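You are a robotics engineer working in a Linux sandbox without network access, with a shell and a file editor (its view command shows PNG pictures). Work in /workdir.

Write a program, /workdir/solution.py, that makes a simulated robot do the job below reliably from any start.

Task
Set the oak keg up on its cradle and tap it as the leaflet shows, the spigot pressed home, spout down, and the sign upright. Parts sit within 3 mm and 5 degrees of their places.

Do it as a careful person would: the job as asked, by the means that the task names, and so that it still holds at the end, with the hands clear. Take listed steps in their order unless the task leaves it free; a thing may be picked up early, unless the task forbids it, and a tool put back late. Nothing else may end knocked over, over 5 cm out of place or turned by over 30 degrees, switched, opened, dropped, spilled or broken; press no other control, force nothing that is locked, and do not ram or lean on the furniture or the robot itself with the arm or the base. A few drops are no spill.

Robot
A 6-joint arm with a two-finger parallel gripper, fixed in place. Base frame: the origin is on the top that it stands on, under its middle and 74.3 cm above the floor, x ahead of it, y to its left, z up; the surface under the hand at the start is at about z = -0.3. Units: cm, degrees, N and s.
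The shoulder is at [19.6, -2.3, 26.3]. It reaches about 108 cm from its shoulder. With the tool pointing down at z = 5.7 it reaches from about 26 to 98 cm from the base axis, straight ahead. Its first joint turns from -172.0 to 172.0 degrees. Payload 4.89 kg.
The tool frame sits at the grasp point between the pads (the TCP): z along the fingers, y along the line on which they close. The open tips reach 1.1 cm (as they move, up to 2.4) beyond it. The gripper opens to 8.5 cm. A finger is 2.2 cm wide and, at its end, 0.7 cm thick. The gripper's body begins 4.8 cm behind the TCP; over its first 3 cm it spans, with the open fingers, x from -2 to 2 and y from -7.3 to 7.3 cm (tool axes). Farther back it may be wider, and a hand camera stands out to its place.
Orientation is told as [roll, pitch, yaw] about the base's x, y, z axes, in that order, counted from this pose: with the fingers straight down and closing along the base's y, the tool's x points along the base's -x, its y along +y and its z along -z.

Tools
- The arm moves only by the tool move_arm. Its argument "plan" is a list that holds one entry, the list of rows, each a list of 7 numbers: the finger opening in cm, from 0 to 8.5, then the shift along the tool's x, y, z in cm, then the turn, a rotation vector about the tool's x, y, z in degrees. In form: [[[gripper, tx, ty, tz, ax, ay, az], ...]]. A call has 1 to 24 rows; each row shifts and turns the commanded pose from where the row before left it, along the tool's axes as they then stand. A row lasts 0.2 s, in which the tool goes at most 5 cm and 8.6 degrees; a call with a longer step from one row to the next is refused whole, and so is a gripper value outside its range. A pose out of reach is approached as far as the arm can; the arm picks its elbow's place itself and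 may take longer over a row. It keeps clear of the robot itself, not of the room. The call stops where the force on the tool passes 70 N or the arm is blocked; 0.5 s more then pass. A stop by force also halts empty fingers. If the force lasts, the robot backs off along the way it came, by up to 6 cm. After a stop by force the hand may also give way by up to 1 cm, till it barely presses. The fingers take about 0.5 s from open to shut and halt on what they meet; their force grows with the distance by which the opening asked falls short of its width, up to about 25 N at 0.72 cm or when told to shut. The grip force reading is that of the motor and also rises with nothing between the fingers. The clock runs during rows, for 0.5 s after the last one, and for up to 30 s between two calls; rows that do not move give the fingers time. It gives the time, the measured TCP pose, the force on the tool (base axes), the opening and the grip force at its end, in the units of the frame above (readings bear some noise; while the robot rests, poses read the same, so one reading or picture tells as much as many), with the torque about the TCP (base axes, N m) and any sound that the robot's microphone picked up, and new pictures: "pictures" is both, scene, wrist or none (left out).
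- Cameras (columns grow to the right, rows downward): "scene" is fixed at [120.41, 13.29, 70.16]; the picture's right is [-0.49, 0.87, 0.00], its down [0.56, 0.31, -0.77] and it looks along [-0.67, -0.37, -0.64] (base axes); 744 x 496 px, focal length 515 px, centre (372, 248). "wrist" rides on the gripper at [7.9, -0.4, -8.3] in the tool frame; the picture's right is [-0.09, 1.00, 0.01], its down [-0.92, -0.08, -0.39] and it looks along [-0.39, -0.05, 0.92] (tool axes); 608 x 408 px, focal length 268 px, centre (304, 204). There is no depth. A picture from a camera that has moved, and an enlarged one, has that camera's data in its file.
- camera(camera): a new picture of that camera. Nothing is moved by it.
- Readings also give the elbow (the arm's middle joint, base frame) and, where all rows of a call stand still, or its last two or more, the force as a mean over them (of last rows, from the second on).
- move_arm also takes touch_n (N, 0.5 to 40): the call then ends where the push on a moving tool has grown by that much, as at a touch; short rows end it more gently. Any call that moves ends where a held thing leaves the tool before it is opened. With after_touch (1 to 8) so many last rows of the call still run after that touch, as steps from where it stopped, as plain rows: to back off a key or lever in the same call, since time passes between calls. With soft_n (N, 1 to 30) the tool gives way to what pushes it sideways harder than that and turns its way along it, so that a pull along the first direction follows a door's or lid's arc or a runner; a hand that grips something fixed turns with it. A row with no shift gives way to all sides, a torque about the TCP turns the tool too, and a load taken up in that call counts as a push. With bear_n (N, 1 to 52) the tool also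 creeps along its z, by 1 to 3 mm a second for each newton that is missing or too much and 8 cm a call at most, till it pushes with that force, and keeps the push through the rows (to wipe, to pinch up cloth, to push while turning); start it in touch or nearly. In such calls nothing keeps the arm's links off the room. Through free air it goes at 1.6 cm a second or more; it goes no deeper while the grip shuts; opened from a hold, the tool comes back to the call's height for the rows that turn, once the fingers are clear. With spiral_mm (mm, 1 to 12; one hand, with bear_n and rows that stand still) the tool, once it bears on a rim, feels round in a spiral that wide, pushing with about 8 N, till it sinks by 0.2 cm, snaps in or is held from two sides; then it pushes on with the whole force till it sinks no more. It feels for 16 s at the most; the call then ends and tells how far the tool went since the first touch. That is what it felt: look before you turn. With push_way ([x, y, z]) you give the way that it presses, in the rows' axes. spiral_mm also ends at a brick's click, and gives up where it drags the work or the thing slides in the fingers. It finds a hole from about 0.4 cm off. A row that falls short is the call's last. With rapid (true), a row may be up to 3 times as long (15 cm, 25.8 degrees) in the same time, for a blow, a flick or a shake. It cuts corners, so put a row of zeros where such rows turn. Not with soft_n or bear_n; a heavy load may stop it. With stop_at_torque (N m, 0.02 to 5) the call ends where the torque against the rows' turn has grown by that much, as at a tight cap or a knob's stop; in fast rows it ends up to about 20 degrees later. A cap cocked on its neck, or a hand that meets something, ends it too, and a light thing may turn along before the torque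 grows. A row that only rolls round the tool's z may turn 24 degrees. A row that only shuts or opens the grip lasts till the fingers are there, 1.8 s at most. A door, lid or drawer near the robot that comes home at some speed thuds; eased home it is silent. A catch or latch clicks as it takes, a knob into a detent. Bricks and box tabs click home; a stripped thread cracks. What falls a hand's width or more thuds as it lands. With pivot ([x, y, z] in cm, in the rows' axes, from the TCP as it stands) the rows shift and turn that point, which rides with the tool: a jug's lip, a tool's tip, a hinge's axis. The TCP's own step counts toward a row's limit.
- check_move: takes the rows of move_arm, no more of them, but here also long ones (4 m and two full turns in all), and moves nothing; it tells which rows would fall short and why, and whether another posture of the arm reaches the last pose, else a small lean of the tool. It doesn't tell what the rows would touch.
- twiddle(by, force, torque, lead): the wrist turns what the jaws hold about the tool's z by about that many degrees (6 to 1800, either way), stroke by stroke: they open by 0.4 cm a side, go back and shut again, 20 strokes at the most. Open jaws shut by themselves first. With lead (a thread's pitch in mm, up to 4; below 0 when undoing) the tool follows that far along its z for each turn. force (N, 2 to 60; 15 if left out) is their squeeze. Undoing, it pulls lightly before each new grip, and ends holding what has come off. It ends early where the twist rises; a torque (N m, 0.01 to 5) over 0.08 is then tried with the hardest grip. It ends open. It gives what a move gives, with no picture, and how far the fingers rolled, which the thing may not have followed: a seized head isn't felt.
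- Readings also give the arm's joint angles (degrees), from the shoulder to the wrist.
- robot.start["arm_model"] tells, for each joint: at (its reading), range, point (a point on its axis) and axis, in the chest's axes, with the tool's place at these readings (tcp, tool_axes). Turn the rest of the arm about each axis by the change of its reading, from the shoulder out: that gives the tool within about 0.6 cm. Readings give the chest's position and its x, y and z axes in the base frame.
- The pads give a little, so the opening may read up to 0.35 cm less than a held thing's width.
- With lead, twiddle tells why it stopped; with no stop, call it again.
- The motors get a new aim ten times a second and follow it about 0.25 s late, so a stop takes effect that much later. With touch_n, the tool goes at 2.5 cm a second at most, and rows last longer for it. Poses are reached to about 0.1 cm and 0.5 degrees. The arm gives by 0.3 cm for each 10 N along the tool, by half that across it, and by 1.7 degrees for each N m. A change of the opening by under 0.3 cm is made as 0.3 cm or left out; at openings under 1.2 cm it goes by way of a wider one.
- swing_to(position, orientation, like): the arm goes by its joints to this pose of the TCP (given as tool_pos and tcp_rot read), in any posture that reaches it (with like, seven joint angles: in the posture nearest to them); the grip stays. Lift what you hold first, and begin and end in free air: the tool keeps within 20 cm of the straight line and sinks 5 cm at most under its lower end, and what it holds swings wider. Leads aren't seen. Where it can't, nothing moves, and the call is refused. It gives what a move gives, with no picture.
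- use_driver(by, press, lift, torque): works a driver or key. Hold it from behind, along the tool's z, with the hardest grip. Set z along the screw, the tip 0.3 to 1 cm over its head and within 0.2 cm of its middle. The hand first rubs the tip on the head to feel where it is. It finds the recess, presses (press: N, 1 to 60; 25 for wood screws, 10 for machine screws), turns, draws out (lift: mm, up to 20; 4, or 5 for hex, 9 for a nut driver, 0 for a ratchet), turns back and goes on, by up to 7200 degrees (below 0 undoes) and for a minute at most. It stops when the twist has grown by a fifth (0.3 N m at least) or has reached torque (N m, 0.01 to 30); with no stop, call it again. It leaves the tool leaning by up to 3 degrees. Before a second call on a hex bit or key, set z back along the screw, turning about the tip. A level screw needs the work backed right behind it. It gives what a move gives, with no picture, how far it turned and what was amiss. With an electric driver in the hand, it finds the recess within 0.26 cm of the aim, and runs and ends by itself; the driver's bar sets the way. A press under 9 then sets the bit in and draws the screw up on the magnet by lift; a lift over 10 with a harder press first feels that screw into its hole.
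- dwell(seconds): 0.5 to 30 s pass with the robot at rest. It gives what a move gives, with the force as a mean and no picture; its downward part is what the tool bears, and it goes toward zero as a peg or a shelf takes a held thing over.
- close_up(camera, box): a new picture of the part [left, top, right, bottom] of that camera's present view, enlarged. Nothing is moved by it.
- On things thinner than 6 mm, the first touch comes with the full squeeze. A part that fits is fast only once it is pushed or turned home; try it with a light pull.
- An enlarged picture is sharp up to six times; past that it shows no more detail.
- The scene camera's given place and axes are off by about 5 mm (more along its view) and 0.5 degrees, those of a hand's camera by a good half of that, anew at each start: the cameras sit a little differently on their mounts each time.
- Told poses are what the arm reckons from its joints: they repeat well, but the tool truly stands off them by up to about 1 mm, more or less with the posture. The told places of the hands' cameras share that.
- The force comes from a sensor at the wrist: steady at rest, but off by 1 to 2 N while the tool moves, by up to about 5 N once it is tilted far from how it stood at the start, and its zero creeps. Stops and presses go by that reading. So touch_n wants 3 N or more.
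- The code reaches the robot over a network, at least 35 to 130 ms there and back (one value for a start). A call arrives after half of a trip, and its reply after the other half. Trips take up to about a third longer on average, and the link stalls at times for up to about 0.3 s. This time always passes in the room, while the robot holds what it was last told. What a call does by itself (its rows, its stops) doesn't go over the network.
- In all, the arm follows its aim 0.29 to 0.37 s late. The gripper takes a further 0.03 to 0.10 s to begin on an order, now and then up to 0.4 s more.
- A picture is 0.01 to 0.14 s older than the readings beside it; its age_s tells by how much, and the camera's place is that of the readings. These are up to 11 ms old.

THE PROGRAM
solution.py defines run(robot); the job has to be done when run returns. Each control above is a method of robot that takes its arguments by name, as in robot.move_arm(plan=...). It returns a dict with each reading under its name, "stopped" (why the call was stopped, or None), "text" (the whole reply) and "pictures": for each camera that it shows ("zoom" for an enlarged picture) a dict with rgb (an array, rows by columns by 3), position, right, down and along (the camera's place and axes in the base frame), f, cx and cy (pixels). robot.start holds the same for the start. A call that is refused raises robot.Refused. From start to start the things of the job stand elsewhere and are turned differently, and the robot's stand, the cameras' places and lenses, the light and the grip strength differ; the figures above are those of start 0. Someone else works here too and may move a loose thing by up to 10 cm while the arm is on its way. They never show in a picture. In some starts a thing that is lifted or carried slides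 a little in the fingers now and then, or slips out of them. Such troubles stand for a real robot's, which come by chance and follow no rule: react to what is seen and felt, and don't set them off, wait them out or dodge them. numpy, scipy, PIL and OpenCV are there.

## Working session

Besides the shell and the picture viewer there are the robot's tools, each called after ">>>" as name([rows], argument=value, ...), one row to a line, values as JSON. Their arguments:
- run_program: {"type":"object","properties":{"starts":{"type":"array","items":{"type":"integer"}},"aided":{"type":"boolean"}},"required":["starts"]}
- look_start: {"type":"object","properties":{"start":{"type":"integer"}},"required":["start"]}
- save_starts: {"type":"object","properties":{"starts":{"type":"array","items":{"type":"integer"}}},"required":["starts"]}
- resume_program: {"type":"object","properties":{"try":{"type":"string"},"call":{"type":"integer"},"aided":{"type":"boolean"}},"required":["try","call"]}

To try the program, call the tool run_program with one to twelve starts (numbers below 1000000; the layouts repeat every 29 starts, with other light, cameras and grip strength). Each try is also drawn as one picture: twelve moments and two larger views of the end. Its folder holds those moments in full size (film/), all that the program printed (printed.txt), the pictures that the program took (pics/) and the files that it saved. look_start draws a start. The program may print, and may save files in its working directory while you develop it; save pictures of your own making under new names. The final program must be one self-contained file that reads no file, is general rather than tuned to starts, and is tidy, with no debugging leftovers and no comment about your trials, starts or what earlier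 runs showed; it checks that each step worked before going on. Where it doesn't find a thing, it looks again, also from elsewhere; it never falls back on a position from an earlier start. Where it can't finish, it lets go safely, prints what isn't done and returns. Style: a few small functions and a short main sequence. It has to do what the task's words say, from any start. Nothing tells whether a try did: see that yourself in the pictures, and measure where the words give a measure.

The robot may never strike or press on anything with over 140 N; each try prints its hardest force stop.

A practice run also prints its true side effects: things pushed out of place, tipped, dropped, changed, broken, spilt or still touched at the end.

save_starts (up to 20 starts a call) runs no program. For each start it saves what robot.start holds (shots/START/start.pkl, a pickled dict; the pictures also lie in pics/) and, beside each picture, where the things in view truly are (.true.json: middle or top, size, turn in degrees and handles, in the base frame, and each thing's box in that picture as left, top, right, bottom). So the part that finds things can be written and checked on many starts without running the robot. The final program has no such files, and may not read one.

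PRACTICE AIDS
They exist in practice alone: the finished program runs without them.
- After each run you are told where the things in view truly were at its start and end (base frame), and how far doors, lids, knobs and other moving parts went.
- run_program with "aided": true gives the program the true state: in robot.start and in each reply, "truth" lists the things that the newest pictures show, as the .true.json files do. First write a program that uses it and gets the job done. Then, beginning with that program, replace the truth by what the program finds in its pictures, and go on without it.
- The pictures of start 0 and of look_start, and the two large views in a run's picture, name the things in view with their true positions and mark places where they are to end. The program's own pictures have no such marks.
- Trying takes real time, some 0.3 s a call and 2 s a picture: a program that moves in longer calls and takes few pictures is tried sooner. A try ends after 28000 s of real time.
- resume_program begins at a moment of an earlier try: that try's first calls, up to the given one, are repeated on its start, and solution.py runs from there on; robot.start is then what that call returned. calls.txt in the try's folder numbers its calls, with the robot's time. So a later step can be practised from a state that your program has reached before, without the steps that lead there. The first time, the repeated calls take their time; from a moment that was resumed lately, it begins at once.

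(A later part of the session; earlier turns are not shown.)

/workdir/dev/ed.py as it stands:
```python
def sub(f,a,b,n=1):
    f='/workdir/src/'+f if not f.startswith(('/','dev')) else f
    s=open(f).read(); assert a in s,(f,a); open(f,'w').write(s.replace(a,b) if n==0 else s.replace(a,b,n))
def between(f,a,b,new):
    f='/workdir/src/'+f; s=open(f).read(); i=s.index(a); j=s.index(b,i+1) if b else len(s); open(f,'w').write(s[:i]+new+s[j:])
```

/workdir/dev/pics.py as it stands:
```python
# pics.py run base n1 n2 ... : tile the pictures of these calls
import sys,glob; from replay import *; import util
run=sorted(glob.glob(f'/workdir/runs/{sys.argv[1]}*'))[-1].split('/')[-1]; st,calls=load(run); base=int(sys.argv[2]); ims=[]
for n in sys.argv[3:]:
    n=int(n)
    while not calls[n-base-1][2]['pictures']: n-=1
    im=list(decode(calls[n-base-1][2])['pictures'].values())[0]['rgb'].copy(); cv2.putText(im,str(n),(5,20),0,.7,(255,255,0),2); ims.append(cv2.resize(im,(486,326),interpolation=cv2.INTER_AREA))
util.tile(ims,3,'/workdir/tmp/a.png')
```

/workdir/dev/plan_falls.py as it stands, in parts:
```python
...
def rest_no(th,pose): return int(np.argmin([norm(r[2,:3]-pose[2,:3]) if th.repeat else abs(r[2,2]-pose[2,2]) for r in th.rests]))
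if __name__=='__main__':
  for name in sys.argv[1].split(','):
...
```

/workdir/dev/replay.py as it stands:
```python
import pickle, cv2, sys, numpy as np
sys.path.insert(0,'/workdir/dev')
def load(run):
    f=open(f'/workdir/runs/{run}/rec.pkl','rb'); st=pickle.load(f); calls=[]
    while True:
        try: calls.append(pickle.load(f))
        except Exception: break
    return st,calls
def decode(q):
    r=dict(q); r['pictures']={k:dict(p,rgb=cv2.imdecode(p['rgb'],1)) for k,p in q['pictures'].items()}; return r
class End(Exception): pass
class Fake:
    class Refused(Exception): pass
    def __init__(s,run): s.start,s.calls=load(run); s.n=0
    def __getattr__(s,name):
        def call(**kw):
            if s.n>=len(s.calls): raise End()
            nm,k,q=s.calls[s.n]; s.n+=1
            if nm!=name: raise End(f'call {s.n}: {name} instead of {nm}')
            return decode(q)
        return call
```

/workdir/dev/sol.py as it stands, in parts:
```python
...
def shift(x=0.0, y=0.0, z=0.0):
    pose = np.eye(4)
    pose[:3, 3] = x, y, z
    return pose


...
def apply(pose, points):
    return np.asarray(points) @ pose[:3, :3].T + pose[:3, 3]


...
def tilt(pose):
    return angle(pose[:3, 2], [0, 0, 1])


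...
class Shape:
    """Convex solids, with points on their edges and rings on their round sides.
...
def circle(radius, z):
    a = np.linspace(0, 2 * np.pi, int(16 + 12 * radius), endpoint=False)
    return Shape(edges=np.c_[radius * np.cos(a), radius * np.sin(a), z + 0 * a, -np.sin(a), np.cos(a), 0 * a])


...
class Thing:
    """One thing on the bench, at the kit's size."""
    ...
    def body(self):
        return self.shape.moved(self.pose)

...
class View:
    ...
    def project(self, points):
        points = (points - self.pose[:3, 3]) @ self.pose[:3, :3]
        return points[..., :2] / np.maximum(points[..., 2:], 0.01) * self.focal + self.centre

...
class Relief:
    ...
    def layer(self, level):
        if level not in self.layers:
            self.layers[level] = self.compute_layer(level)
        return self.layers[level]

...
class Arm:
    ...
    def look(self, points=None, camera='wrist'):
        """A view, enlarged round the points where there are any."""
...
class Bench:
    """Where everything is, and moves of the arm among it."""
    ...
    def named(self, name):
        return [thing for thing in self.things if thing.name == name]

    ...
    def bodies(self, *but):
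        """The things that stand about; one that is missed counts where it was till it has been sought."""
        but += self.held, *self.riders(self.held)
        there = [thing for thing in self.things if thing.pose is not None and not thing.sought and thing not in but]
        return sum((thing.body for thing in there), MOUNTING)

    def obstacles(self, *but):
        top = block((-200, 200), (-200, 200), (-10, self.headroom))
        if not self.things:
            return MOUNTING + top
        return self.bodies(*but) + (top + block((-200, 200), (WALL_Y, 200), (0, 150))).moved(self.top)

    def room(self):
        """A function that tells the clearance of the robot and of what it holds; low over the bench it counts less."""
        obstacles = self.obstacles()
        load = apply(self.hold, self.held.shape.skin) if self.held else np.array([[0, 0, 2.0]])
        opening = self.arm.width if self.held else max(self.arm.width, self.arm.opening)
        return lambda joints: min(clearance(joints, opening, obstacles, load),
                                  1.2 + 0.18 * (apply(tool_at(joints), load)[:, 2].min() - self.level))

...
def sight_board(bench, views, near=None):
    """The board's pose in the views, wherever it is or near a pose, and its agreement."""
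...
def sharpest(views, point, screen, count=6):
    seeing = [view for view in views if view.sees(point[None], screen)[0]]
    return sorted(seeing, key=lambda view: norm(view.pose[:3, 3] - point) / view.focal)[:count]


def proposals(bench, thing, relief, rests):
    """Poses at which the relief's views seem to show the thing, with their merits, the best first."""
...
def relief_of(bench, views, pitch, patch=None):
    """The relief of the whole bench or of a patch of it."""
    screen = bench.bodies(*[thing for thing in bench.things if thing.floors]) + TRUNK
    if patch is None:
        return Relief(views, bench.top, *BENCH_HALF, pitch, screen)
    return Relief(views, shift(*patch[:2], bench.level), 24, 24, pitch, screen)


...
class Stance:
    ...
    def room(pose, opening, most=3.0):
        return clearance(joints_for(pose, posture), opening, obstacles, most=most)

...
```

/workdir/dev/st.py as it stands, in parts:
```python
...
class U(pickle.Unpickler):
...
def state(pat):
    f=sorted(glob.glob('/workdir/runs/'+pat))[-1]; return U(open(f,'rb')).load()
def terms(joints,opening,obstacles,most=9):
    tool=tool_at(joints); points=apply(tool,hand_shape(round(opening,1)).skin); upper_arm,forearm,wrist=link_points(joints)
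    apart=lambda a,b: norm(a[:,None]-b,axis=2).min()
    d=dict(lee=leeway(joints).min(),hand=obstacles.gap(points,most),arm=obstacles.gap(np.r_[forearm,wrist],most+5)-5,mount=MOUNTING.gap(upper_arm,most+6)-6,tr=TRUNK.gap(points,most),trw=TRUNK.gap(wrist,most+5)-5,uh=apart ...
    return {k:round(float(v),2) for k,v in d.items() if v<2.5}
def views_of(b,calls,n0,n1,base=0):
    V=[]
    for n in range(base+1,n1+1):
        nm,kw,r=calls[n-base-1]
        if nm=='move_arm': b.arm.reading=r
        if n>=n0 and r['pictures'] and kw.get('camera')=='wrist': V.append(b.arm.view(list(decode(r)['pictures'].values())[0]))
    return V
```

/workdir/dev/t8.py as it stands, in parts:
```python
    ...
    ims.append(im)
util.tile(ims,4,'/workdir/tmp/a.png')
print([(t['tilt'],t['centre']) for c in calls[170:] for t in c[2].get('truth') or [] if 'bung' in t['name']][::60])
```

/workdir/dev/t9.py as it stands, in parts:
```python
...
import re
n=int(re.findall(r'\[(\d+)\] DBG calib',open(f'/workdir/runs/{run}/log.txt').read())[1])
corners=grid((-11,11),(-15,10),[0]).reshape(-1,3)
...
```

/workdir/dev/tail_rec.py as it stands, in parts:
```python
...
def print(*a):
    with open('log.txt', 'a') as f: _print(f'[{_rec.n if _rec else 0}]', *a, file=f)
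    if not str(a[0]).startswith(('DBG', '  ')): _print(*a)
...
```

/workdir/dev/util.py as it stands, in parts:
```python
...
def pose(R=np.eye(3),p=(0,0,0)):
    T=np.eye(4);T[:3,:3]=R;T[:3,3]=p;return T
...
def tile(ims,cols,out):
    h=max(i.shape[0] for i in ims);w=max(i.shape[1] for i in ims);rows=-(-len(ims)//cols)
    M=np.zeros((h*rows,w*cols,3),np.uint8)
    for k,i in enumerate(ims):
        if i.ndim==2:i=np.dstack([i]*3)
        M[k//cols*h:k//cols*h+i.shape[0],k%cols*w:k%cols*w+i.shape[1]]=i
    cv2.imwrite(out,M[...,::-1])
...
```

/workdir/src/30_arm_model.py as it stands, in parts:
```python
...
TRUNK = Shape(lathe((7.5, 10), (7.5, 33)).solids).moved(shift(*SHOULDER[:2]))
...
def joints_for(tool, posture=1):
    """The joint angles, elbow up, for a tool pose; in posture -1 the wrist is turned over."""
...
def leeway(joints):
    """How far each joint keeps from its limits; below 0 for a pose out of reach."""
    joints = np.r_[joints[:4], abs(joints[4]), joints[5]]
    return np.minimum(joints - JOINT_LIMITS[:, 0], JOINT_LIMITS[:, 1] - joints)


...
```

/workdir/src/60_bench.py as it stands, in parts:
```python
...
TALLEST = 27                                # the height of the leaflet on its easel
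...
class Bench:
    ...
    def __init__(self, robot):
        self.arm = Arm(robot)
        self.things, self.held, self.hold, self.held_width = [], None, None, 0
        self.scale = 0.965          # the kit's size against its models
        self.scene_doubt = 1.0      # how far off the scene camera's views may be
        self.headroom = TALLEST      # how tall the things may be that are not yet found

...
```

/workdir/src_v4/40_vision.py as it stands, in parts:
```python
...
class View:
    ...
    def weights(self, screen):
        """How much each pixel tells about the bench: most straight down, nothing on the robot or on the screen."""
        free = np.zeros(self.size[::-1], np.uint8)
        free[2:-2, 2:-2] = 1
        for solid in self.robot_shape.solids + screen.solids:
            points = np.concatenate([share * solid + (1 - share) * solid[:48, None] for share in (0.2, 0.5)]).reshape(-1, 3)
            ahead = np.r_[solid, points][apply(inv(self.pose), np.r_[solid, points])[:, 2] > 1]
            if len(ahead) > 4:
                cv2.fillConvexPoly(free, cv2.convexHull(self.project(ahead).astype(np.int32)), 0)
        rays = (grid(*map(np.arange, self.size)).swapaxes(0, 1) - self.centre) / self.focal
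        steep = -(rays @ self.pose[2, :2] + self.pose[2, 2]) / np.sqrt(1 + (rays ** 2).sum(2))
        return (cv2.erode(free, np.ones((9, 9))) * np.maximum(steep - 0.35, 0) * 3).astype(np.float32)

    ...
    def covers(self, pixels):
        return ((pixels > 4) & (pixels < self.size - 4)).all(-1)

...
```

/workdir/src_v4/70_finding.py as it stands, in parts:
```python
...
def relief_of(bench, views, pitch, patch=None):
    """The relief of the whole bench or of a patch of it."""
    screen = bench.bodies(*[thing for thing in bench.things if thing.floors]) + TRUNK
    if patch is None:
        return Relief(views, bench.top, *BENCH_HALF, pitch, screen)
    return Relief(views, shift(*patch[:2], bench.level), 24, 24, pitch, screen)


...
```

>>> run_program(starts=[11,12,13,14,15,16,17], aided=true)

```text
start 11: the program ran to its end; ended at 733 s after 490 calls; force stops 0; side effects: none; picture: runs/029_start11/film.png
truly, at the start (base frame, cm): cradle rail middle [10.9, -68.2, 2.0], turned -73.0 degrees; cradle saddle middle [14.5, -88.8, 2.7], turned -67.0 degrees; cradle rail middle [23.2, -79.1, 2.0], turned -81.0 degrees; cradle saddle middle [35.8, -83.1, 2.7], turned 171.0 degrees; small oak keg middle [30.0, -25.1, 7.9], turned -94.0 degrees; spigot handle middle [46.6, -79.1, 2.0], turned 176.0 degrees; wooden bung middle [43.6, -14.8, 1.3], turned -43.0 degrees; vent peg middle [31.0, -93.3, 1.7], turned 26.0 degrees; copper drip dish middle [52.8, -15.3, 1.2], turned -139.0 degrees; chalk sign middle [35.7, -89.1, 3.1], turned -94.0 degrees; wooden spigot middle [41.5, -67.6, 3.1], turned -94.0 degrees; keg leaflet middle [54.5, -42.7, 12.4], turned -99.0 degrees
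truly, at the end (base frame, cm): cradle rail middle [38.8, -58.4, 2.2], turned -54.0 degrees; cradle saddle middle [20.0, -50.5, 2.3], turned -96.0 degrees; cradle rail middle [8.5, -59.0, 0.7], turned -98.0 degrees; cradle saddle middle [13.9, -70.2, 2.7], turned 69.0 degrees; small oak keg middle [30.0, -25.1, 7.9], turned -94.0 degrees; spigot handle middle [16.6, -33.1, 0.8], turned -105.0 degrees; wooden bung middle [27.2, -57.3, 2.8], turned -125.0 degrees; copper drip dish middle [19.3, -50.6, 4.1], turned -19.0 degrees; chalk sign middle [5.5, -48.3, 2.7], turned -168.0 degrees; wooden spigot middle [31.0, -36.6, 1.9], turned 87.0 degrees; keg leaflet middle [54.5, -42.7, 12.4], turned -99.0 degrees
real 498 s, robot 377 s, cpu 78

start 12: the program ran to its end; ended at 719 s after 478 calls; force stops 0; side effects: none; picture: runs/029_start12/film.png
truly, at the start (base frame, cm): cradle rail middle [32.4, -10.9, 1.6], turned -94.0 degrees; cradle saddle middle [6.1, -32.4, 2.3], turned -167.0 degrees; cradle rail middle [9.0, -52.2, 1.6], turned -164.0 degrees; cradle saddle middle [24.4, -54.6, 2.3], turned 76.0 degrees; small oak keg middle [73.5, -31.9, 7.6], turned 179.0 degrees; spigot handle middle [22.9, -21.9, 1.6], turned -112.0 degrees; wooden bung middle [72.5, -9.9, 0.9], turned -67.0 degrees; vent peg middle [20.9, -33.6, 1.3], turned -76.0 degrees; copper drip dish middle [81.7, -21.3, 0.8], turned -34.0 degrees; chalk sign middle [9.8, -40.6, 2.7], turned 179.0 degrees; wooden spigot middle [31.6, -45.4, 2.7], turned 179.0 degrees
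truly, at the end (base frame, cm): 
the fingers did not get the rail
real 490 s, robot 378 s, cpu 75

start 13: the program ran to its end; ended at 727 s after 474 calls; force stops 0; side effects: none; picture: runs/029_start13/film.png
truly, at the start (base frame, cm): cradle rail middle [33.8, -39.5, 1.1], turned -135.0 degrees; cradle saddle middle [23.9, -21.5, 1.8], turned -155.0 degrees; cradle rail middle [59.9, -6.2, 1.1], turned -130.0 degrees; cradle saddle middle [31.7, -8.3, 1.8], turned -12.0 degrees; small oak keg middle [68.0, 18.2, 6.8], turned -141.0 degrees; spigot handle middle [20.9, -3.3, 1.2], turned 30.0 degrees; wooden bung middle [81.2, 13.6, 0.5], turned -160.0 degrees; vent peg middle [12.8, -24.4, 0.9], turned -76.0 degrees; copper drip dish middle [80.4, 32.1, 0.4], turned 94.0 degrees; chalk sign middle [25.2, -29.8, 2.2], turned -141.0 degrees; wooden spigot middle [44.6, -19.4, 2.2], turned -141.0 degrees; keg leaflet middle [67.6, -19.7, 12.5], turned -143.0 degrees
truly, at the end (base frame, cm): cradle rail middle [45.7, 11.0, 1.4], turned -16.0 degrees; cradle saddle middle [66.7, -0.1, -0.1], turned 93.0 degrees; cradle rail middle [53.6, 15.2, 1.7], turned -120.0 degrees; cradle saddle middle [37.4, 9.2, 4.3], turned -113.0 degrees; small oak keg middle [68.0, 18.2, 6.8], turned -141.0 degrees; spigot handle middle [54.6, -9.0, 0.1], turned -56.0 degrees; wooden bung middle [86.3, 14.5, 0.5], turned -160.0 degrees; vent peg middle [43.6, 0.7, 1.3], turned 16.0 degrees; copper drip dish middle [33.1, 9.5, 1.5], turned -64.0 degrees; chalk sign middle [46.7, 3.1, 1.0], turned 22.0 degrees; wooden spigot middle [48.9, -0.9, 1.8], turned -117.0 degrees; keg leaflet middle [67.6, -19.8, 12.5], turned -143.0 degrees
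the bung is not where it was
real 491 s, robot 371 s, cpu 77

start 14: the program ran to its end; ended at 25 s after 3 calls; force stops 0; side effects: none; picture: runs/029_start14/film.png
truly, at the start (base frame, cm): cradle rail middle [39.4, -14.3, 1.1], turned -105.0 degrees; cradle saddle middle [30.7, -7.0, 1.8], turned -158.0 degrees; cradle rail middle [23.8, -49.5, 1.1], turned 61.0 degrees; cradle saddle middle [15.4, -26.1, 1.8], turned 3.0 degrees; small oak keg middle [78.0, -22.6, 7.0], turned 178.0 degrees; spigot handle middle [36.0, -27.2, 1.1], turned 97.0 degrees; wooden bung middle [65.8, -31.4, 0.4], turned 124.0 degrees; vent peg middle [30.1, -37.4, 0.8], turned 31.0 degrees; copper drip dish middle [101.4, -30.6, 0.3], turned -97.0 degrees; chalk sign middle [14.1, -30.7, 2.2], turned 178.0 degrees; wooden spigot middle [35.9, -35.7, 2.2], turned 178.0 degrees
truly, at the end (base frame, cm): cradle rail middle [39.4, -14.3, 1.1], turned -105.0 degrees; cradle saddle middle [30.7, -7.0, 1.8], turned -158.0 degrees; cradle rail middle [23.8, -49.5, 1.1], turned 61.0 degrees; cradle saddle middle [15.4, -26.1, 1.8], turned 3.0 degrees; small oak keg middle [78.0, -22.6, 7.0], turned 178.0 degrees; spigot handle middle [36.0, -27.2, 1.1], turned 97.0 degrees; wooden bung middle [65.8, -31.4, 0.4], turned 124.0 degrees; vent peg middle [30.1, -37.4, 0.8], turned 31.0 degrees; copper drip dish middle [101.4, -30.6, 0.3], turned -97.0 degrees; chalk sign middle [14.1, -30.7, 2.2], turned 178.0 degrees; wooden spigot middle [35.9, -35.7, 2.2], turned 178.0 degrees
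the board was not found
the board was not found
the board was not found
the trouble does not end
Not fitted: rail, rail, saddle, saddle, dish, keg, spigot, handle, bung, peg, sign
real 53 s, robot 9 s, cpu 36

start 15: the program ran to its end; ended at 633 s after 409 calls; force stops 0; side effects: none; picture: runs/029_start15/film.png
truly, at the start (base frame, cm): cradle rail middle [62.1, -24.7, 1.8], turned 94.0 degrees; cradle saddle middle [15.6, -35.6, 2.6], turned -95.0 degrees; cradle rail middle [28.1, -20.3, 1.8], turned -104.0 degrees; cradle saddle middle [1.3, -31.3, 2.6], turned -102.0 degrees; small oak keg middle [72.6, -37.0, 7.9], turned 176.0 degrees; spigot handle middle [14.6, -47.9, 1.9], turned 44.0 degrees; wooden bung middle [69.8, -21.3, 1.1], turned 10.0 degrees; vent peg middle [42.1, -46.4, 1.5], turned -87.0 degrees; copper drip dish middle [90.7, -47.8, 1.0], turned 86.0 degrees; chalk sign middle [8.5, -42.5, 3.0], turned 176.0 degrees; wooden spigot middle [30.1, -48.4, 3.0], turned 176.0 degrees; keg leaflet middle [64.3, -62.6, 13.0], turned 173.0 degrees
truly, at the end (base frame, cm): cradle rail middle [29.2, -32.2, 0.5], turned 73.0 degrees; cradle saddle middle [43.5, -38.2, 2.1], turned -72.0 degrees; cradle rail middle [67.5, -21.7, 0.5], turned 76.0 degrees; cradle saddle middle [31.5, -52.2, 0.5], turned -153.0 degrees; small oak keg middle [72.6, -37.0, 7.9], turned 176.0 degrees; spigot handle middle [60.9, -30.7, 0.7], turned -10.0 degrees; wooden bung middle [71.6, -22.1, 1.1], turned 6.0 degrees; copper drip dish middle [40.5, -14.1, 1.0], turned 126.0 degrees; chalk sign middle [53.5, -12.5, 2.6], turned 56.0 degrees; wooden spigot middle [28.0, -45.9, 3.0], turned 84.0 degrees; keg leaflet middle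 [64.3, -62.6, 13.0], turned 173.0 degrees
the peg is not where it was
no hold bung
real 435 s, robot 312 s, cpu 76

start 16: the program ran to its end; ended at 630 s after 401 calls; force stops 0; side effects: none; picture: runs/029_start16/film.png
truly, at the start (base frame, cm): cradle rail middle [35.7, 12.4, 1.0], turned 63.0 degrees; cradle saddle middle [46.3, 0.1, 1.7], turned -176.0 degrees; cradle rail middle [24.3, -23.1, 1.0], turned 51.0 degrees; cradle saddle middle [46.3, -34.2, 1.7], turned 155.0 degrees; small oak keg middle [75.0, 32.5, 6.7], turned -134.0 degrees; spigot handle middle [42.4, -21.5, 1.1], turned 103.0 degrees; wooden bung middle [99.9, 45.2, 0.3], turned -115.0 degrees; vent peg middle [61.7, 1.0, 0.7], turned 86.0 degrees; copper drip dish middle [85.5, 44.0, 0.2], turned 126.0 degrees; chalk sign middle [37.8, -19.9, 2.1], turned -134.0 degrees; wooden spigot middle [56.0, -7.3, 2.1], turned -134.0 degrees; keg leaflet middle [77.8, -4.9, 12.0], turned -133.0 degrees
truly, at the end (base frame, cm): cradle rail middle [61.3, 16.9, 1.8], turned -44.0 degrees; cradle saddle middle [68.6, 23.4, -0.2], turned 141.0 degrees; cradle rail middle [55.3, 10.9, 1.8], turned 136.0 degrees; cradle saddle middle [61.3, 10.9, 3.6], turned 45.0 degrees; small oak keg middle [75.0, 32.5, 6.7], turned -134.0 degrees; spigot handle middle [58.1, 35.3, -0.1], turned 118.0 degrees; wooden bung middle [99.9, 45.2, 0.3], turned -115.0 degrees; vent peg middle [63.8, 3.6, -0.2], turned -96.0 degrees; copper drip dish middle [59.7, -8.3, 1.4], turned -108.0 degrees; chalk sign middle [71.6, 1.6, 1.5], turned 137.0 degrees; wooden spigot middle [55.7, -7.6, 2.1], turned -146.0 degrees; keg leaflet middle [77.8, -4.9, 12.0], turned -133.0 degrees
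the peg is not where it was
no hold bung
real 437 s, robot 324 s, cpu 72

start 17: the program ran to its end; ended at 744 s after 496 calls; force stops 0; side effects: none; picture: runs/029_start17/film.png
truly, at the start (base frame, cm): cradle rail middle [24.5, -86.8, 1.7], turned -84.0 degrees; cradle saddle middle [29.6, -75.6, 2.4], turned -102.0 degrees; cradle rail middle [2.4, -61.1, 1.7], turned -15.0 degrees; cradle saddle middle [49.1, -87.8, 2.4], turned 62.0 degrees; small oak keg middle [30.0, -26.5, 7.4], turned -95.0 degrees; spigot handle middle [27.4, -97.5, 1.7], turned -116.0 degrees; wooden bung middle [10.8, -47.5, 1.0], turned 111.0 degrees; vent peg middle [24.0, -72.9, 1.4], turned 134.0 degrees; copper drip dish middle [42.3, -17.7, 0.9], turned -64.0 degrees; chalk sign middle [34.8, -90.7, 2.8], turned -95.0 degrees; wooden spigot middle [40.7, -69.4, 2.8], turned -95.0 degrees; keg leaflet middle [60.0, -54.8, 12.6], turned -104.0 degrees
truly, at the end (base frame, cm): 
real 499 s, robot 380 s, cpu 79
```

```bash
cd /workdir && ./S 029 | cut -c1-260; cat > tmp/d.py <<'E'
from st import *
st,calls=load('029_start14'); print(st['tool_pos'],st['joint angles'],[c[0] for c in calls])
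b=Bench(Fake('029_start14')); j=b.arm.joints; print(j,b.room()(j),terms(j,8.5,b.obstacles()),leeway(j))
for up in 4,10: j=joints_for(shift(z=up)@b.arm.aim); print(j,b.room()(j),terms(j,8.5,b.obstacles()))
p,a=sight_board(b,[b.arm.look(camera='scene')]); print(p[:3,3],a)
E
./P tmp/d.py; ./L 029_start12 | grep -B4 -A1 "did not get"
```

```text
## 029_start11
keg.88 rac.86 sta.72 rai.95 rai.93 sad.93 sad.91 spi.96 spi.96 dis.95 bun.95 peg.9 sig.92 han.95 | hold min 0.71
<thud> <thud> <thud> <thud> <thud> 
  490 real 498 s, robot 377 s, cpu 78
## 029_start12
keg.83 rac.88 sta.86 rai.9 rai.88 sad.91 sad.94 spi.96 dis.91 bun.94 peg.94 sig.91 han.95 | hold min 0.76

  209 the fingers did not get the rail <thud> <thud> <thud> <thud> <thud> <thud> 
  478 real 490 s, robot 378 s, cpu 75
## 029_start13
keg.84 rac.88 sta.83 rai.91 rai.86 sad.94 sad.94 spi.95 spi.95 dis.92 bun.94 peg.69 sig.87 han.92 | hold min 0.7
<thud> <thud, thud> 
  402 the bung is not where it was <thud> 
  474 real 491 s, robot 371 s, cpu 77
## 029_start14
 | hold min 0

  1 the board was not found 
  2 the board was not found 
  3 the board was not found 
  3 the trouble does not end 
  3 Not fitted: rail, rail, saddle, saddle, dish, keg, spigot, handle, bung, peg, sign 
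  3 real 53 s, robot 9 s, cpu 36
## 029_start15
keg.86 rac.89 sta.75 rai.87 rai.87 sad.91 sad.91 spi.95 dis.95 bun.94 peg.9 sig.87 han.21 han.94 | hold min 0.78
<thud> <thud> <thud> 
  343 the peg is not where it was <thud> 
  377 no hold bung <thud> 
  409 real 435 s, robot 312 s, cpu 76
## 029_start16
keg.81 rac.91 sta.83 rai.9 rai.92 sad.92 sad.22 sad.21 sad.93 spi.94 spi.94 dis.91 bun.94 peg.92 sig.84 sig.42 han.02 han.01 han.95 | hold min 0.74
spiral spiral 
  333 the peg is not where it was <thud> 
  368 no hold bung 
  401 real 437 s, robot 324 s, cpu 72
## 029_start17
keg.84 rac.89 sta.84 rai.86 rai.88 sad.92 sad.88 spi.96 dis.93 bun.93 peg.91 sig.88 sig.88 han.95 | hold min 0.73
<thud> <thud> <thud> <thud> <thud> 
  496 real 499 s, robot 380 s, cpu 79
[59.48, 1.94, 23.18] [-12.5, 11.4, 0.0, 110.2, 121.6, 89.9, -12.4] ['camera', 'camera', 'camera']
[-12.47  11.47 110.21 121.66  89.9  -12.47] -5.819996953826575 {'hand': -4.95} [152.53  96.53  49.79 146.34  74.9  158.53]
[-12.47   8.74 106.87 115.59  89.9  -12.47] -1.8199969538265677 {'hand': -0.95}
[-12.47   5.74 100.9  106.62  89.9  -12.47] 3.0 {}
[ 55.11 -22.42   2.09] 0.9325093455114242
[178] hold [-0.01 0.01 -0.03 0.51 0.15 0.02] 0.81 0.84 0.85
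[201] DROP rail 6 185 201 40.6 -19.0 12.2
[206] before rail [-0.02 -0.02 0.02 0. 0.29 -2.11] 0.74 lean 30 cost 30 14
[207] grip 3.39 1.38 [0.6 -0.5 -1.2] stopped in row 7: the force on the tool changed by as much as was asked; the commanded pose now lies on
[209] the fingers did not get the rail
[214] before saddle [-0.03 -0.04 0.1 -0.1 0.22 -0.01] 0.89 lean 0 cost 0 0
```

View /workdir/shots/14/pics/000_scene.png

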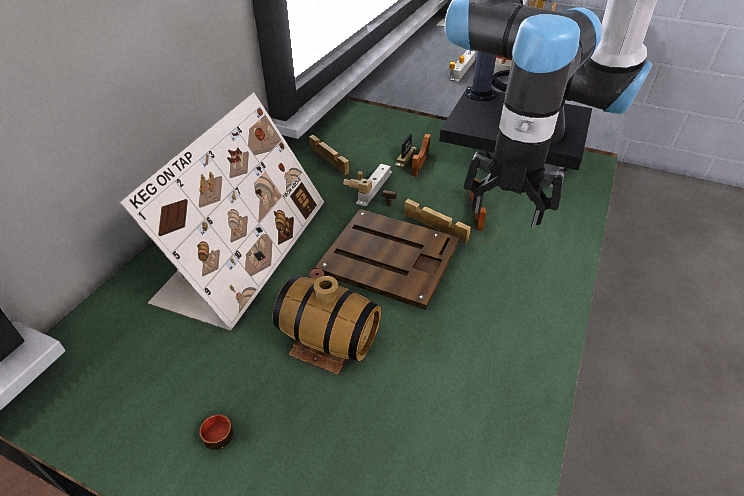

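```bash
cd /workdir && cat > tmp/e.py <<'E'
from ed import *
sub('60_bench.py',"self.headroom = TALLEST      #","self.headroom = 0           #")
E
./P tmp/e.py; ./build.sh; mkdir -p tmp/drops; cat > dev/mkdrops.py <<'E'
# mkdrops.py runs...: one small file per drop (bench, views, truth)
from st import *
import util,re
ims=[]
for run in sys.argv[1:]:
    st,calls=load(run)
    for l in open(f'/workdir/runs/{run}/log.txt'):
        if 'DROP' not in l: continue
        w=l.split()[3:]; name,i,n0,n1=w[0],int(w[1]),int(w[2]),int(w[3]); p=np.array(w[4:7],float)
        b=state(f'{run}/state_{n0}_drop*'); b.things=[t for t in b.things if t.name!='ghost']; V=views_of(b,calls,n0+1,n1)
        T=[t for n in range(n0+3,n1) for t in calls[n][2].get('truth') or [] if t['name'].endswith(name)]
        old=[t['centre'] for t in calls[n0-8][2].get('truth') or []]
        T=[t for t in T if all(norm(o.middle-t['centre'])>.7 for o in b.things if o.known and o.name==name) and all(norm(np.array(t['centre'])-c)>.5 for r,nm,c in globals().setdefault('done',[]) if r==run and nm==name)]
        if not T: print(run,name,'gone'); continue
        t=T[-1]; c=np.array(t['centre']); done.append((run,name,c)); key=f'{run[9:]}_{n0}_{name}'
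        pickle.dump((b,i,V,p,t),open(f'/workdir/tmp/drops/{key}.pkl','wb'))
        v=(sharpest(V,c,Shape())+V)[0]; z=v.focal/norm(v.pose[:3,3]-c); h=max(b.things[i].shape.radius*1.2,4)
        im=cv2.resize(cv2.getRectSubPix(v.rgb,(int(2*z*h),)*2,tuple(v.project(c))),(150,150),interpolation=cv2.INTER_AREA); cv2.putText(im,f'{key[:10]} {t["tilt"]}',(2,12),0,.42,(255,255,0),1); ims.append(im)
util.tile(ims,10,'/workdir/tmp/a.png')
E
./P dev/mkdrops.py 029_start{11,12,13,15,16,17}; ls tmp/drops | wc -l
```

```text
029_start12 saddle gone
029_start12 saddle gone
029_start12 dish gone
029_start12 spigot gone
029_start12 handle gone
029_start12 bung gone
029_start12 peg gone
029_start12 sign gone
029_start17 dish gone
029_start17 handle gone
029_start17 sign gone
38
```

View /workdir/tmp/a.png

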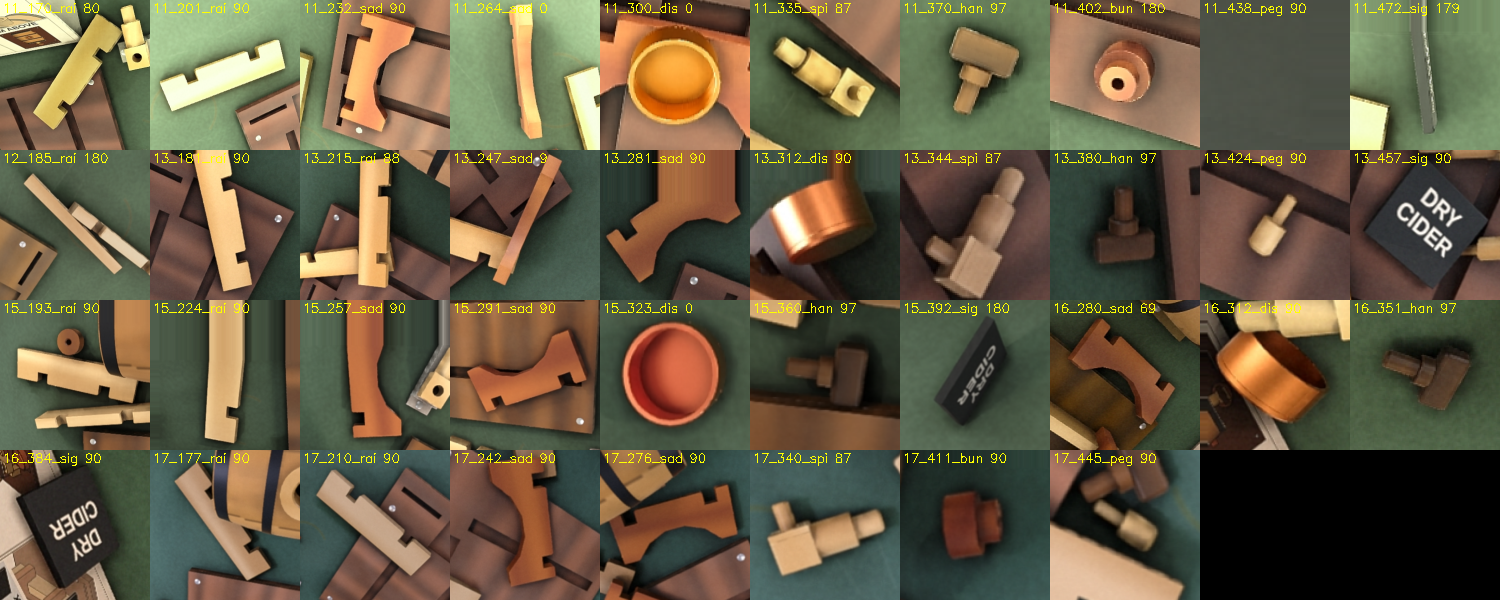

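```bash
cd /workdir && cat > tmp/d.py <<'E'
from st import *
st,calls=load('029_start12')
print([ (n,len(c[2].get('truth') or [])) for n,c in enumerate(calls,1) if 180<n<300 and n%3==0])
E
./P tmp/d.py; cd dev; ../P pics.py 029_start12 0 208 219 232 236 240 470
```

```text
[(183, 11), (186, 11), (189, 11), (192, 11), (195, 11), (198, 11), (201, 11), (204, 11), (207, 11), (210, 0), (213, 0), (216, 0), (219, 0), (222, 0), (225, 0), (228, 0), (231, 0), (234, 0), (237, 0), (240, 0), (243, 0), (246, 0), (249, 0), (252, 0), (255, 0), (258, 0), (261, 0), (264, 0), (267, 0), (270, 0), (273, 0), (276, 0), (279, 0), (282, 0), (285, 0), (288, 0), (291, 0), (294, 0), (297, 0)]
```

View /workdir/runs/029_start12/film.png

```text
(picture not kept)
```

```bash
cd /workdir && cat > tmp/d.py <<'E'
from st import *
# add the two real cases
for run,stt,n0,n1,p,t in [('022_start3','state_682*',564,580,[14.9,45.4,7],dict(centre=[10.6,43.1,1.1],tilt=117)),('022_start4',None,0,0,None,None)]:
    st,calls=load(run)
    if not stt:
        print([(n,c[0][:3]) for n,c in enumerate(calls,1) if 182<n<215]); print([t for t in calls[200][2]['truth'] if 'handle' in t['name']]); print(glob.glob('runs/022_start4/state_[123]*')); continue
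    print([(n,c[0][:3]) for n,c in enumerate(calls,1) if 562<n<588], [t for t in calls[575][2]['truth'] if 'handle' in t['name']])
E
./P tmp/d.py
```

```text
[(563, 'clo'), (564, 'che'), (565, 'mov'), (566, 'cam'), (567, 'clo'), (568, 'che'), (569, 'mov'), (570, 'cam'), (571, 'clo'), (572, 'che'), (573, 'mov'), (574, 'cam'), (575, 'clo'), (576, 'che'), (577, 'mov'), (578, 'cam'), (579, 'clo'), (580, 'che'), (581, 'mov'), (582, 'clo'), (583, 'clo'), (584, 'che'), (585, 'mov'), (586, 'clo'), (587, 'clo')] [{'name': 'spigot handle', 'centre': [10.6, 43.1, 1.1], 'size': [3.2, 1.5, 3.8], 'yaw': -96.0, 'tilt': 117, 'foot_top_z': [-0.4, 2.6]}]
[(183, 'che'), (184, 'mov'), (185, 'che'), (186, 'mov'), (187, 'clo'), (188, 'cam'), (189, 'che'), (190, 'mov'), (191, 'clo'), (192, 'cam'), (193, 'che'), (194, 'mov'), (195, 'cam'), (196, 'clo'), (197, 'che'), (198, 'mov'), (199, 'cam'), (200, 'clo'), (201, 'che'), (202, 'mov'), (203, 'cam'), (204, 'clo'), (205, 'che'), (206, 'mov'), (207, 'cam'), (208, 'clo'), (209, 'che'), (210, 'mov'), (211, 'clo'), (212, 'clo'), (213, 'che'), (214, 'mov')]
[{'name': 'spigot handle', 'centre': [48.5, -16.9, 2.1], 'size': [3.2, 1.5, 3.9], 'yaw': 70.0, 'tilt': 0, 'foot_top_z': [0.2, 4.1]}]
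['runs/022_start4/state_175_rail.pkl', 'runs/022_start4/state_357_rail.pkl', 'runs/022_start4/state_324_rail.pkl']
```

```bash
cd /workdir && cat > tmp/d.py <<'E'
from st import *
for run,stt,n0,n1,p,t in [('022_start3','state_682*',564,579,[14.9,45.4,7],dict(centre=[10.6,43.1,1.1],tilt=117)),('022_start4','state_175*',193,208,[48.5,-16.9,4],dict(centre=[48.5,-16.9,2.1],tilt=0))]:
    st,calls=load(run); b=state(run+'/'+stt); V=views_of(b,calls,n0,n1); h=b.named('handle')[0]; h.known=False; h.sought=True
    pickle.dump((b,b.things.index(h),V,np.array(p),t),open(f'/workdir/tmp/drops/{run[9:]}_{n0}_handle.pkl','wb'))
E
./P tmp/d.py; cat > dev/bench_drops.py <<'E'
# bench_drops.py [pattern]: rank of the true pose among the proposals
from st import *
import time,os
solved=pickle.load(open('/workdir/tmp/solved.pkl','rb')) if os.path.exists('/workdir/tmp/solved.pkl') else {}
def cases(pats):
    for f in sorted(sum([glob.glob(f'/workdir/tmp/drops/{p}*') for p in pats or ['']],[])):
        key=f.split('/')[-1][:-4]; b,i,V,p,t=U(open(f,'rb')).load()
        for k,(j,pose) in solved.items():
            if k.split('_')[0]==key.split('_')[0] and int(k.split('_')[1])<int(key.split('_')[1]): o=b.things[j]; o.pose,o.known,o.sought=pose,True,False
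        for o in b.things:
            if o.name!='leaflet': o.__dict__.update({k:v for k,v in Thing(o.name,b.scale).__dict__.items() if k not in o.__dict__ or k in('shape','grips','rests')})
        yield key,b,b.things[i],V,p,t
def right(th,pose,t):
    return norm(apply(pose,th.shape.middle)-t['centre'])<0.6 and (th.name=='spigot' or min(abs(tilt(pose)-t['tilt']),abs(180-tilt(pose)-t['tilt']) if th.name=='sign' else 99)<10)
if __name__=='__main__':
  out=[]
  for key,b,th,V,p,t in cases(sys.argv[1:]):
    t0=time.time(); F=proposals(b,th,relief_of(b,V,0.2,p),th.rests)
    k=next((k for k,(m,q) in enumerate(F) if right(th,q,t)),None)
    wrong=max([m for m,q in F if norm(apply(q,th.shape.middle)-t['centre'])>2],default=0)
    if k is not None and key not in solved: solved[key]=(b.things.index(th),F[k][1])
    out.append(f'{key[:10]} '+('MISS' if k is None else f'#{k} {F[k][0]:.2f}')+f'/{wrong:.2f} {time.time()-t0:.0f}s')
  print(' | '.join(out)); pickle.dump(solved,open('/workdir/tmp/solved.pkl','wb'))
E
./P dev/bench_drops.py
```

```text
11_170_rai #0 0.39/0.03 6s | 11_201_rai #0 0.63/0.10 5s | 11_232_sad #0 0.41/0.03 4s | 11_264_sad #0 0.42/0.02 4s | 11_300_dis MISS/0.02 2s | 11_335_spi #0 0.38/0.06 4s | 11_370_han MISS/0.10 3s | 11_402_bun #0 0.36/0.12 2s | 11_438_peg MISS/0.06 2s | 11_472_sig #0 0.10/0.08 2s | 12_185_rai #0 0.55/0.13 5s | 13_181_rai #0 0.45/0.07 5s | 13_215_rai #0 0.36/0.07 5s | 13_247_sad MISS/0.02 4s | 13_281_sad #0 0.52/0.04 4s | 13_312_dis #0 0.14/0.02 2s | 13_344_spi #0 0.33/0.03 3s | 13_380_han #0 0.23/0.08 3s | 13_424_peg #0 0.27/0.02 2s | 13_457_sig #0 0.39/0.15 2s | 15_193_rai MISS/0.08 5s | 15_224_rai #0 0.58/0.11 5s | 15_257_sad #0 0.52/0.03 5s | 15_291_sad #0 0.36/0.04 4s | 15_323_dis #0 0.56/0.06 2s | 15_360_han MISS/0.08 3s | 15_392_sig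 #0 0.13/0.09 2s | 16_280_sad MISS/0.03 4s | 16_312_dis MISS/0.02 1s | 16_351_han MISS/0.05 3s | 16_384_sig MISS/0.12 2s | 17_177_rai #0 0.52/0.09 4s | 17_210_rai #0 0.37/0.11 4s | 17_242_sad #0 0.28/0.09 4s | 17_276_sad #0 0.44/0.08 4s | 17_340_spi #0 0.35/0.06 3s | 17_411_bun #0 0.19/0.05 1s | 17_445_peg #2 0.05/0.06 1s | 3_564_hand MISS/0.07 3s | 4_193_hand #0 0.17/0.06 3s
```

```bash
cd /workdir && cat > tmp/d.py <<'E'
from bench_drops import *
import util
ims=[]
for key,b,th,V,p,t in cases(['11_370','15_360','16_351','3_564','15_193','16_384']):
    R=relief_of(b,V,0.2,p); c=apply(inv(R.corner),t['centre'])/0.2
    E=np.max([np.hypot(*R.layer(l)[:2]) for l in range(1,22)],0)
    im=cv2.resize((np.clip(E,0,1)**2*255).astype(np.uint8),None,fx=2,fy=2); im=np.dstack([im]*3); cv2.circle(im,(int(c[0]*2),int(c[1]*2)),32,(255,0,0),1)
    for m,q in proposals(b,th,R,th.rests): cv2.circle(im,tuple((apply(inv(R.corner)@q,th.shape.middle)[:2]*10).astype(int)),3,(0,255,0),-1)
    ims.append(im)
util.tile(ims,3,'tmp/a.png')
E
./P tmp/d.py
```

```text
(no output)
```

View /workdir/tmp/a.png

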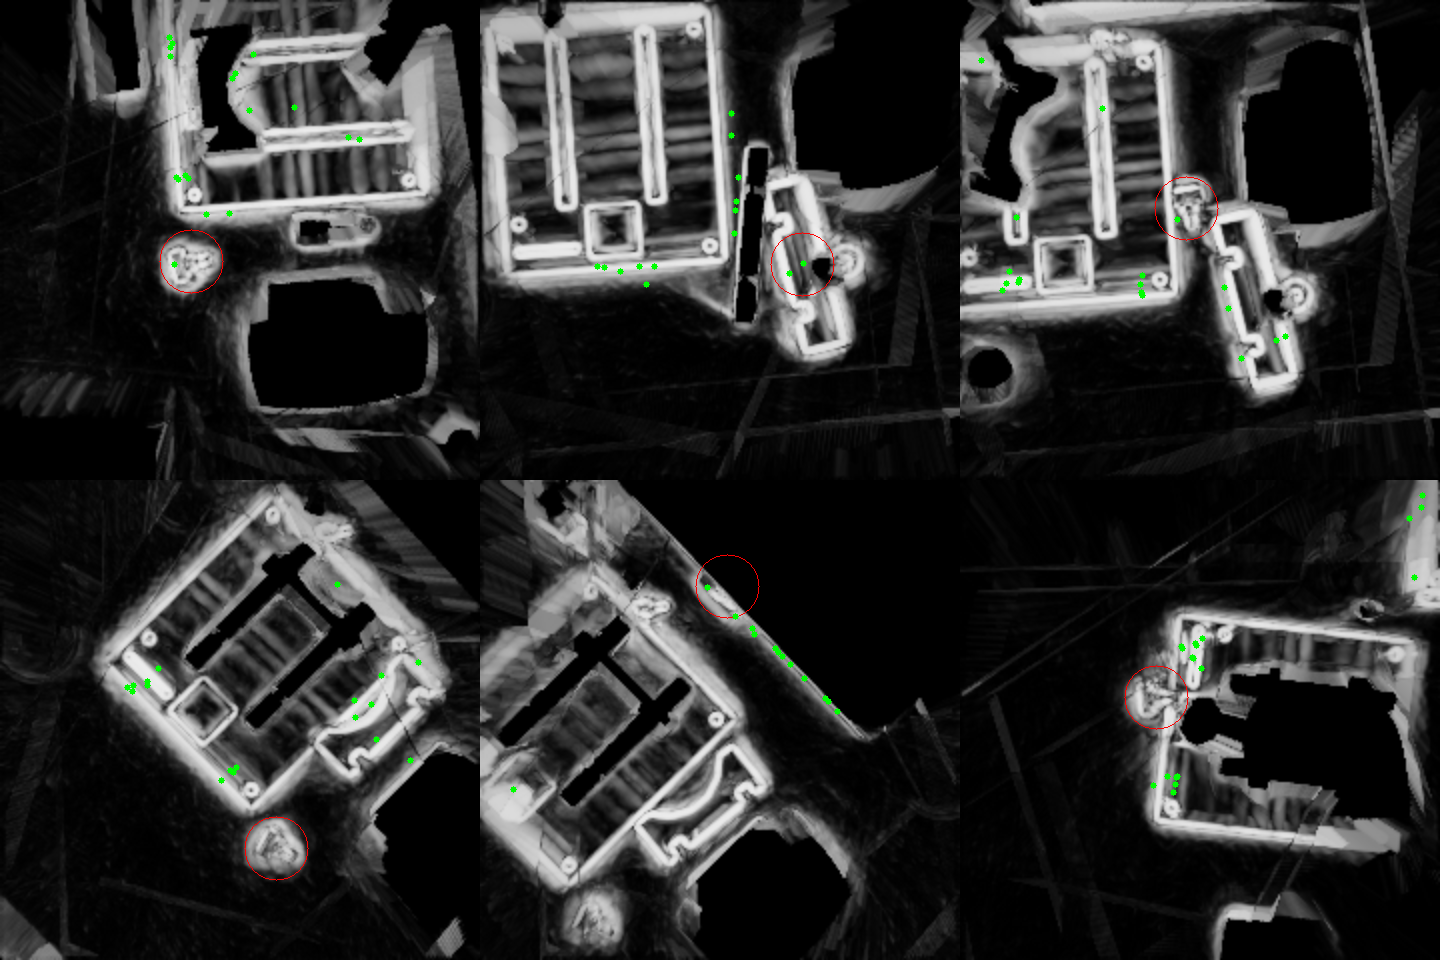

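```bash
cd /workdir && cat > tmp/e.py <<'E'
from ed import *
sub('40_vision.py','''        rays = (grid''','''        edges = screen.edges[self.covers(self.project(screen.edges[:, :3])), None]
        cv2.polylines(free, self.project(edges[..., :3] + [[-0.5], [0.5]] * edges[..., 3:]).astype(np.int32), False, 0)
        rays = (grid''')
sub('70_finding.py','''    screen = bench.bodies(*[thing for thing in bench.things if thing.floors]) + TRUNK
''','''    supports = [thing for thing in bench.things if thing.floors and thing.known]
    screen = sum((Shape(edges=support.body.edges) for support in supports),
                 bench.bodies(*supports, *[thing for thing in bench.things if not thing.known]) + TRUNK)
''')
E
./P tmp/e.py; ./build.sh; ./P dev/bench_drops.py
```

```text
11_170_rai #0 0.35/0.07 4s | 11_201_rai #0 0.63/0.10 4s | 11_232_sad #0 0.36/0.02 4s | 11_264_sad #0 0.42/0.01 4s | 11_300_dis MISS/0.01 2s | 11_335_spi #0 0.34/0.07 3s | 11_370_han #0 0.24/0.04 3s | 11_402_bun #0 0.35/0.01 2s | 11_438_peg MISS/0.03 2s | 11_472_sig #0 0.31/0.04 2s | 12_185_rai #0 0.54/0.08 5s | 13_181_rai #0 0.43/0.07 5s | 13_215_rai #0 0.32/0.07 4s | 13_247_sad MISS/0.01 4s | 13_281_sad #0 0.52/0.03 4s | 13_312_dis #0 0.15/0.02 1s | 13_344_spi #0 0.31/0.07 3s | 13_380_han #0 0.23/0.03 2s | 13_424_peg #0 0.25/0.03 2s | 13_457_sig #0 0.33/0.02 2s | 15_193_rai MISS/0.06 4s | 15_224_rai #0 0.58/0.11 4s | 15_257_sad #0 0.54/0.01 3s | 15_291_sad #0 0.36/0.04 4s | 15_323_dis #0 0.56/0.06 2s | 15_360_han MISS/0.05 3s | 15_392_sig #0 0.12/0.03 2s | 16_280_sad MISS/0.01 4s | 16_312_dis #0 0.11/0.01 2s | 16_351_han #0 0.16/0.08 3s | 16_384_sig MISS/0.05 3s | 17_177_rai #0 0.51/0.08 5s | 17_210_rai #0 0.38/0.09 5s | 17_242_sad #0 0.26/0.02 4s | 17_276_sad #0 0.44/0.03 4s | 17_340_spi #0 0.34/0.06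 4s | 17_411_bun #0 0.19/0.02 2s | 17_445_peg #1 0.05/0.06 2s | 3_564_hand MISS/0.05 3s | 4_193_hand #0 0.14/0.04 3s
```

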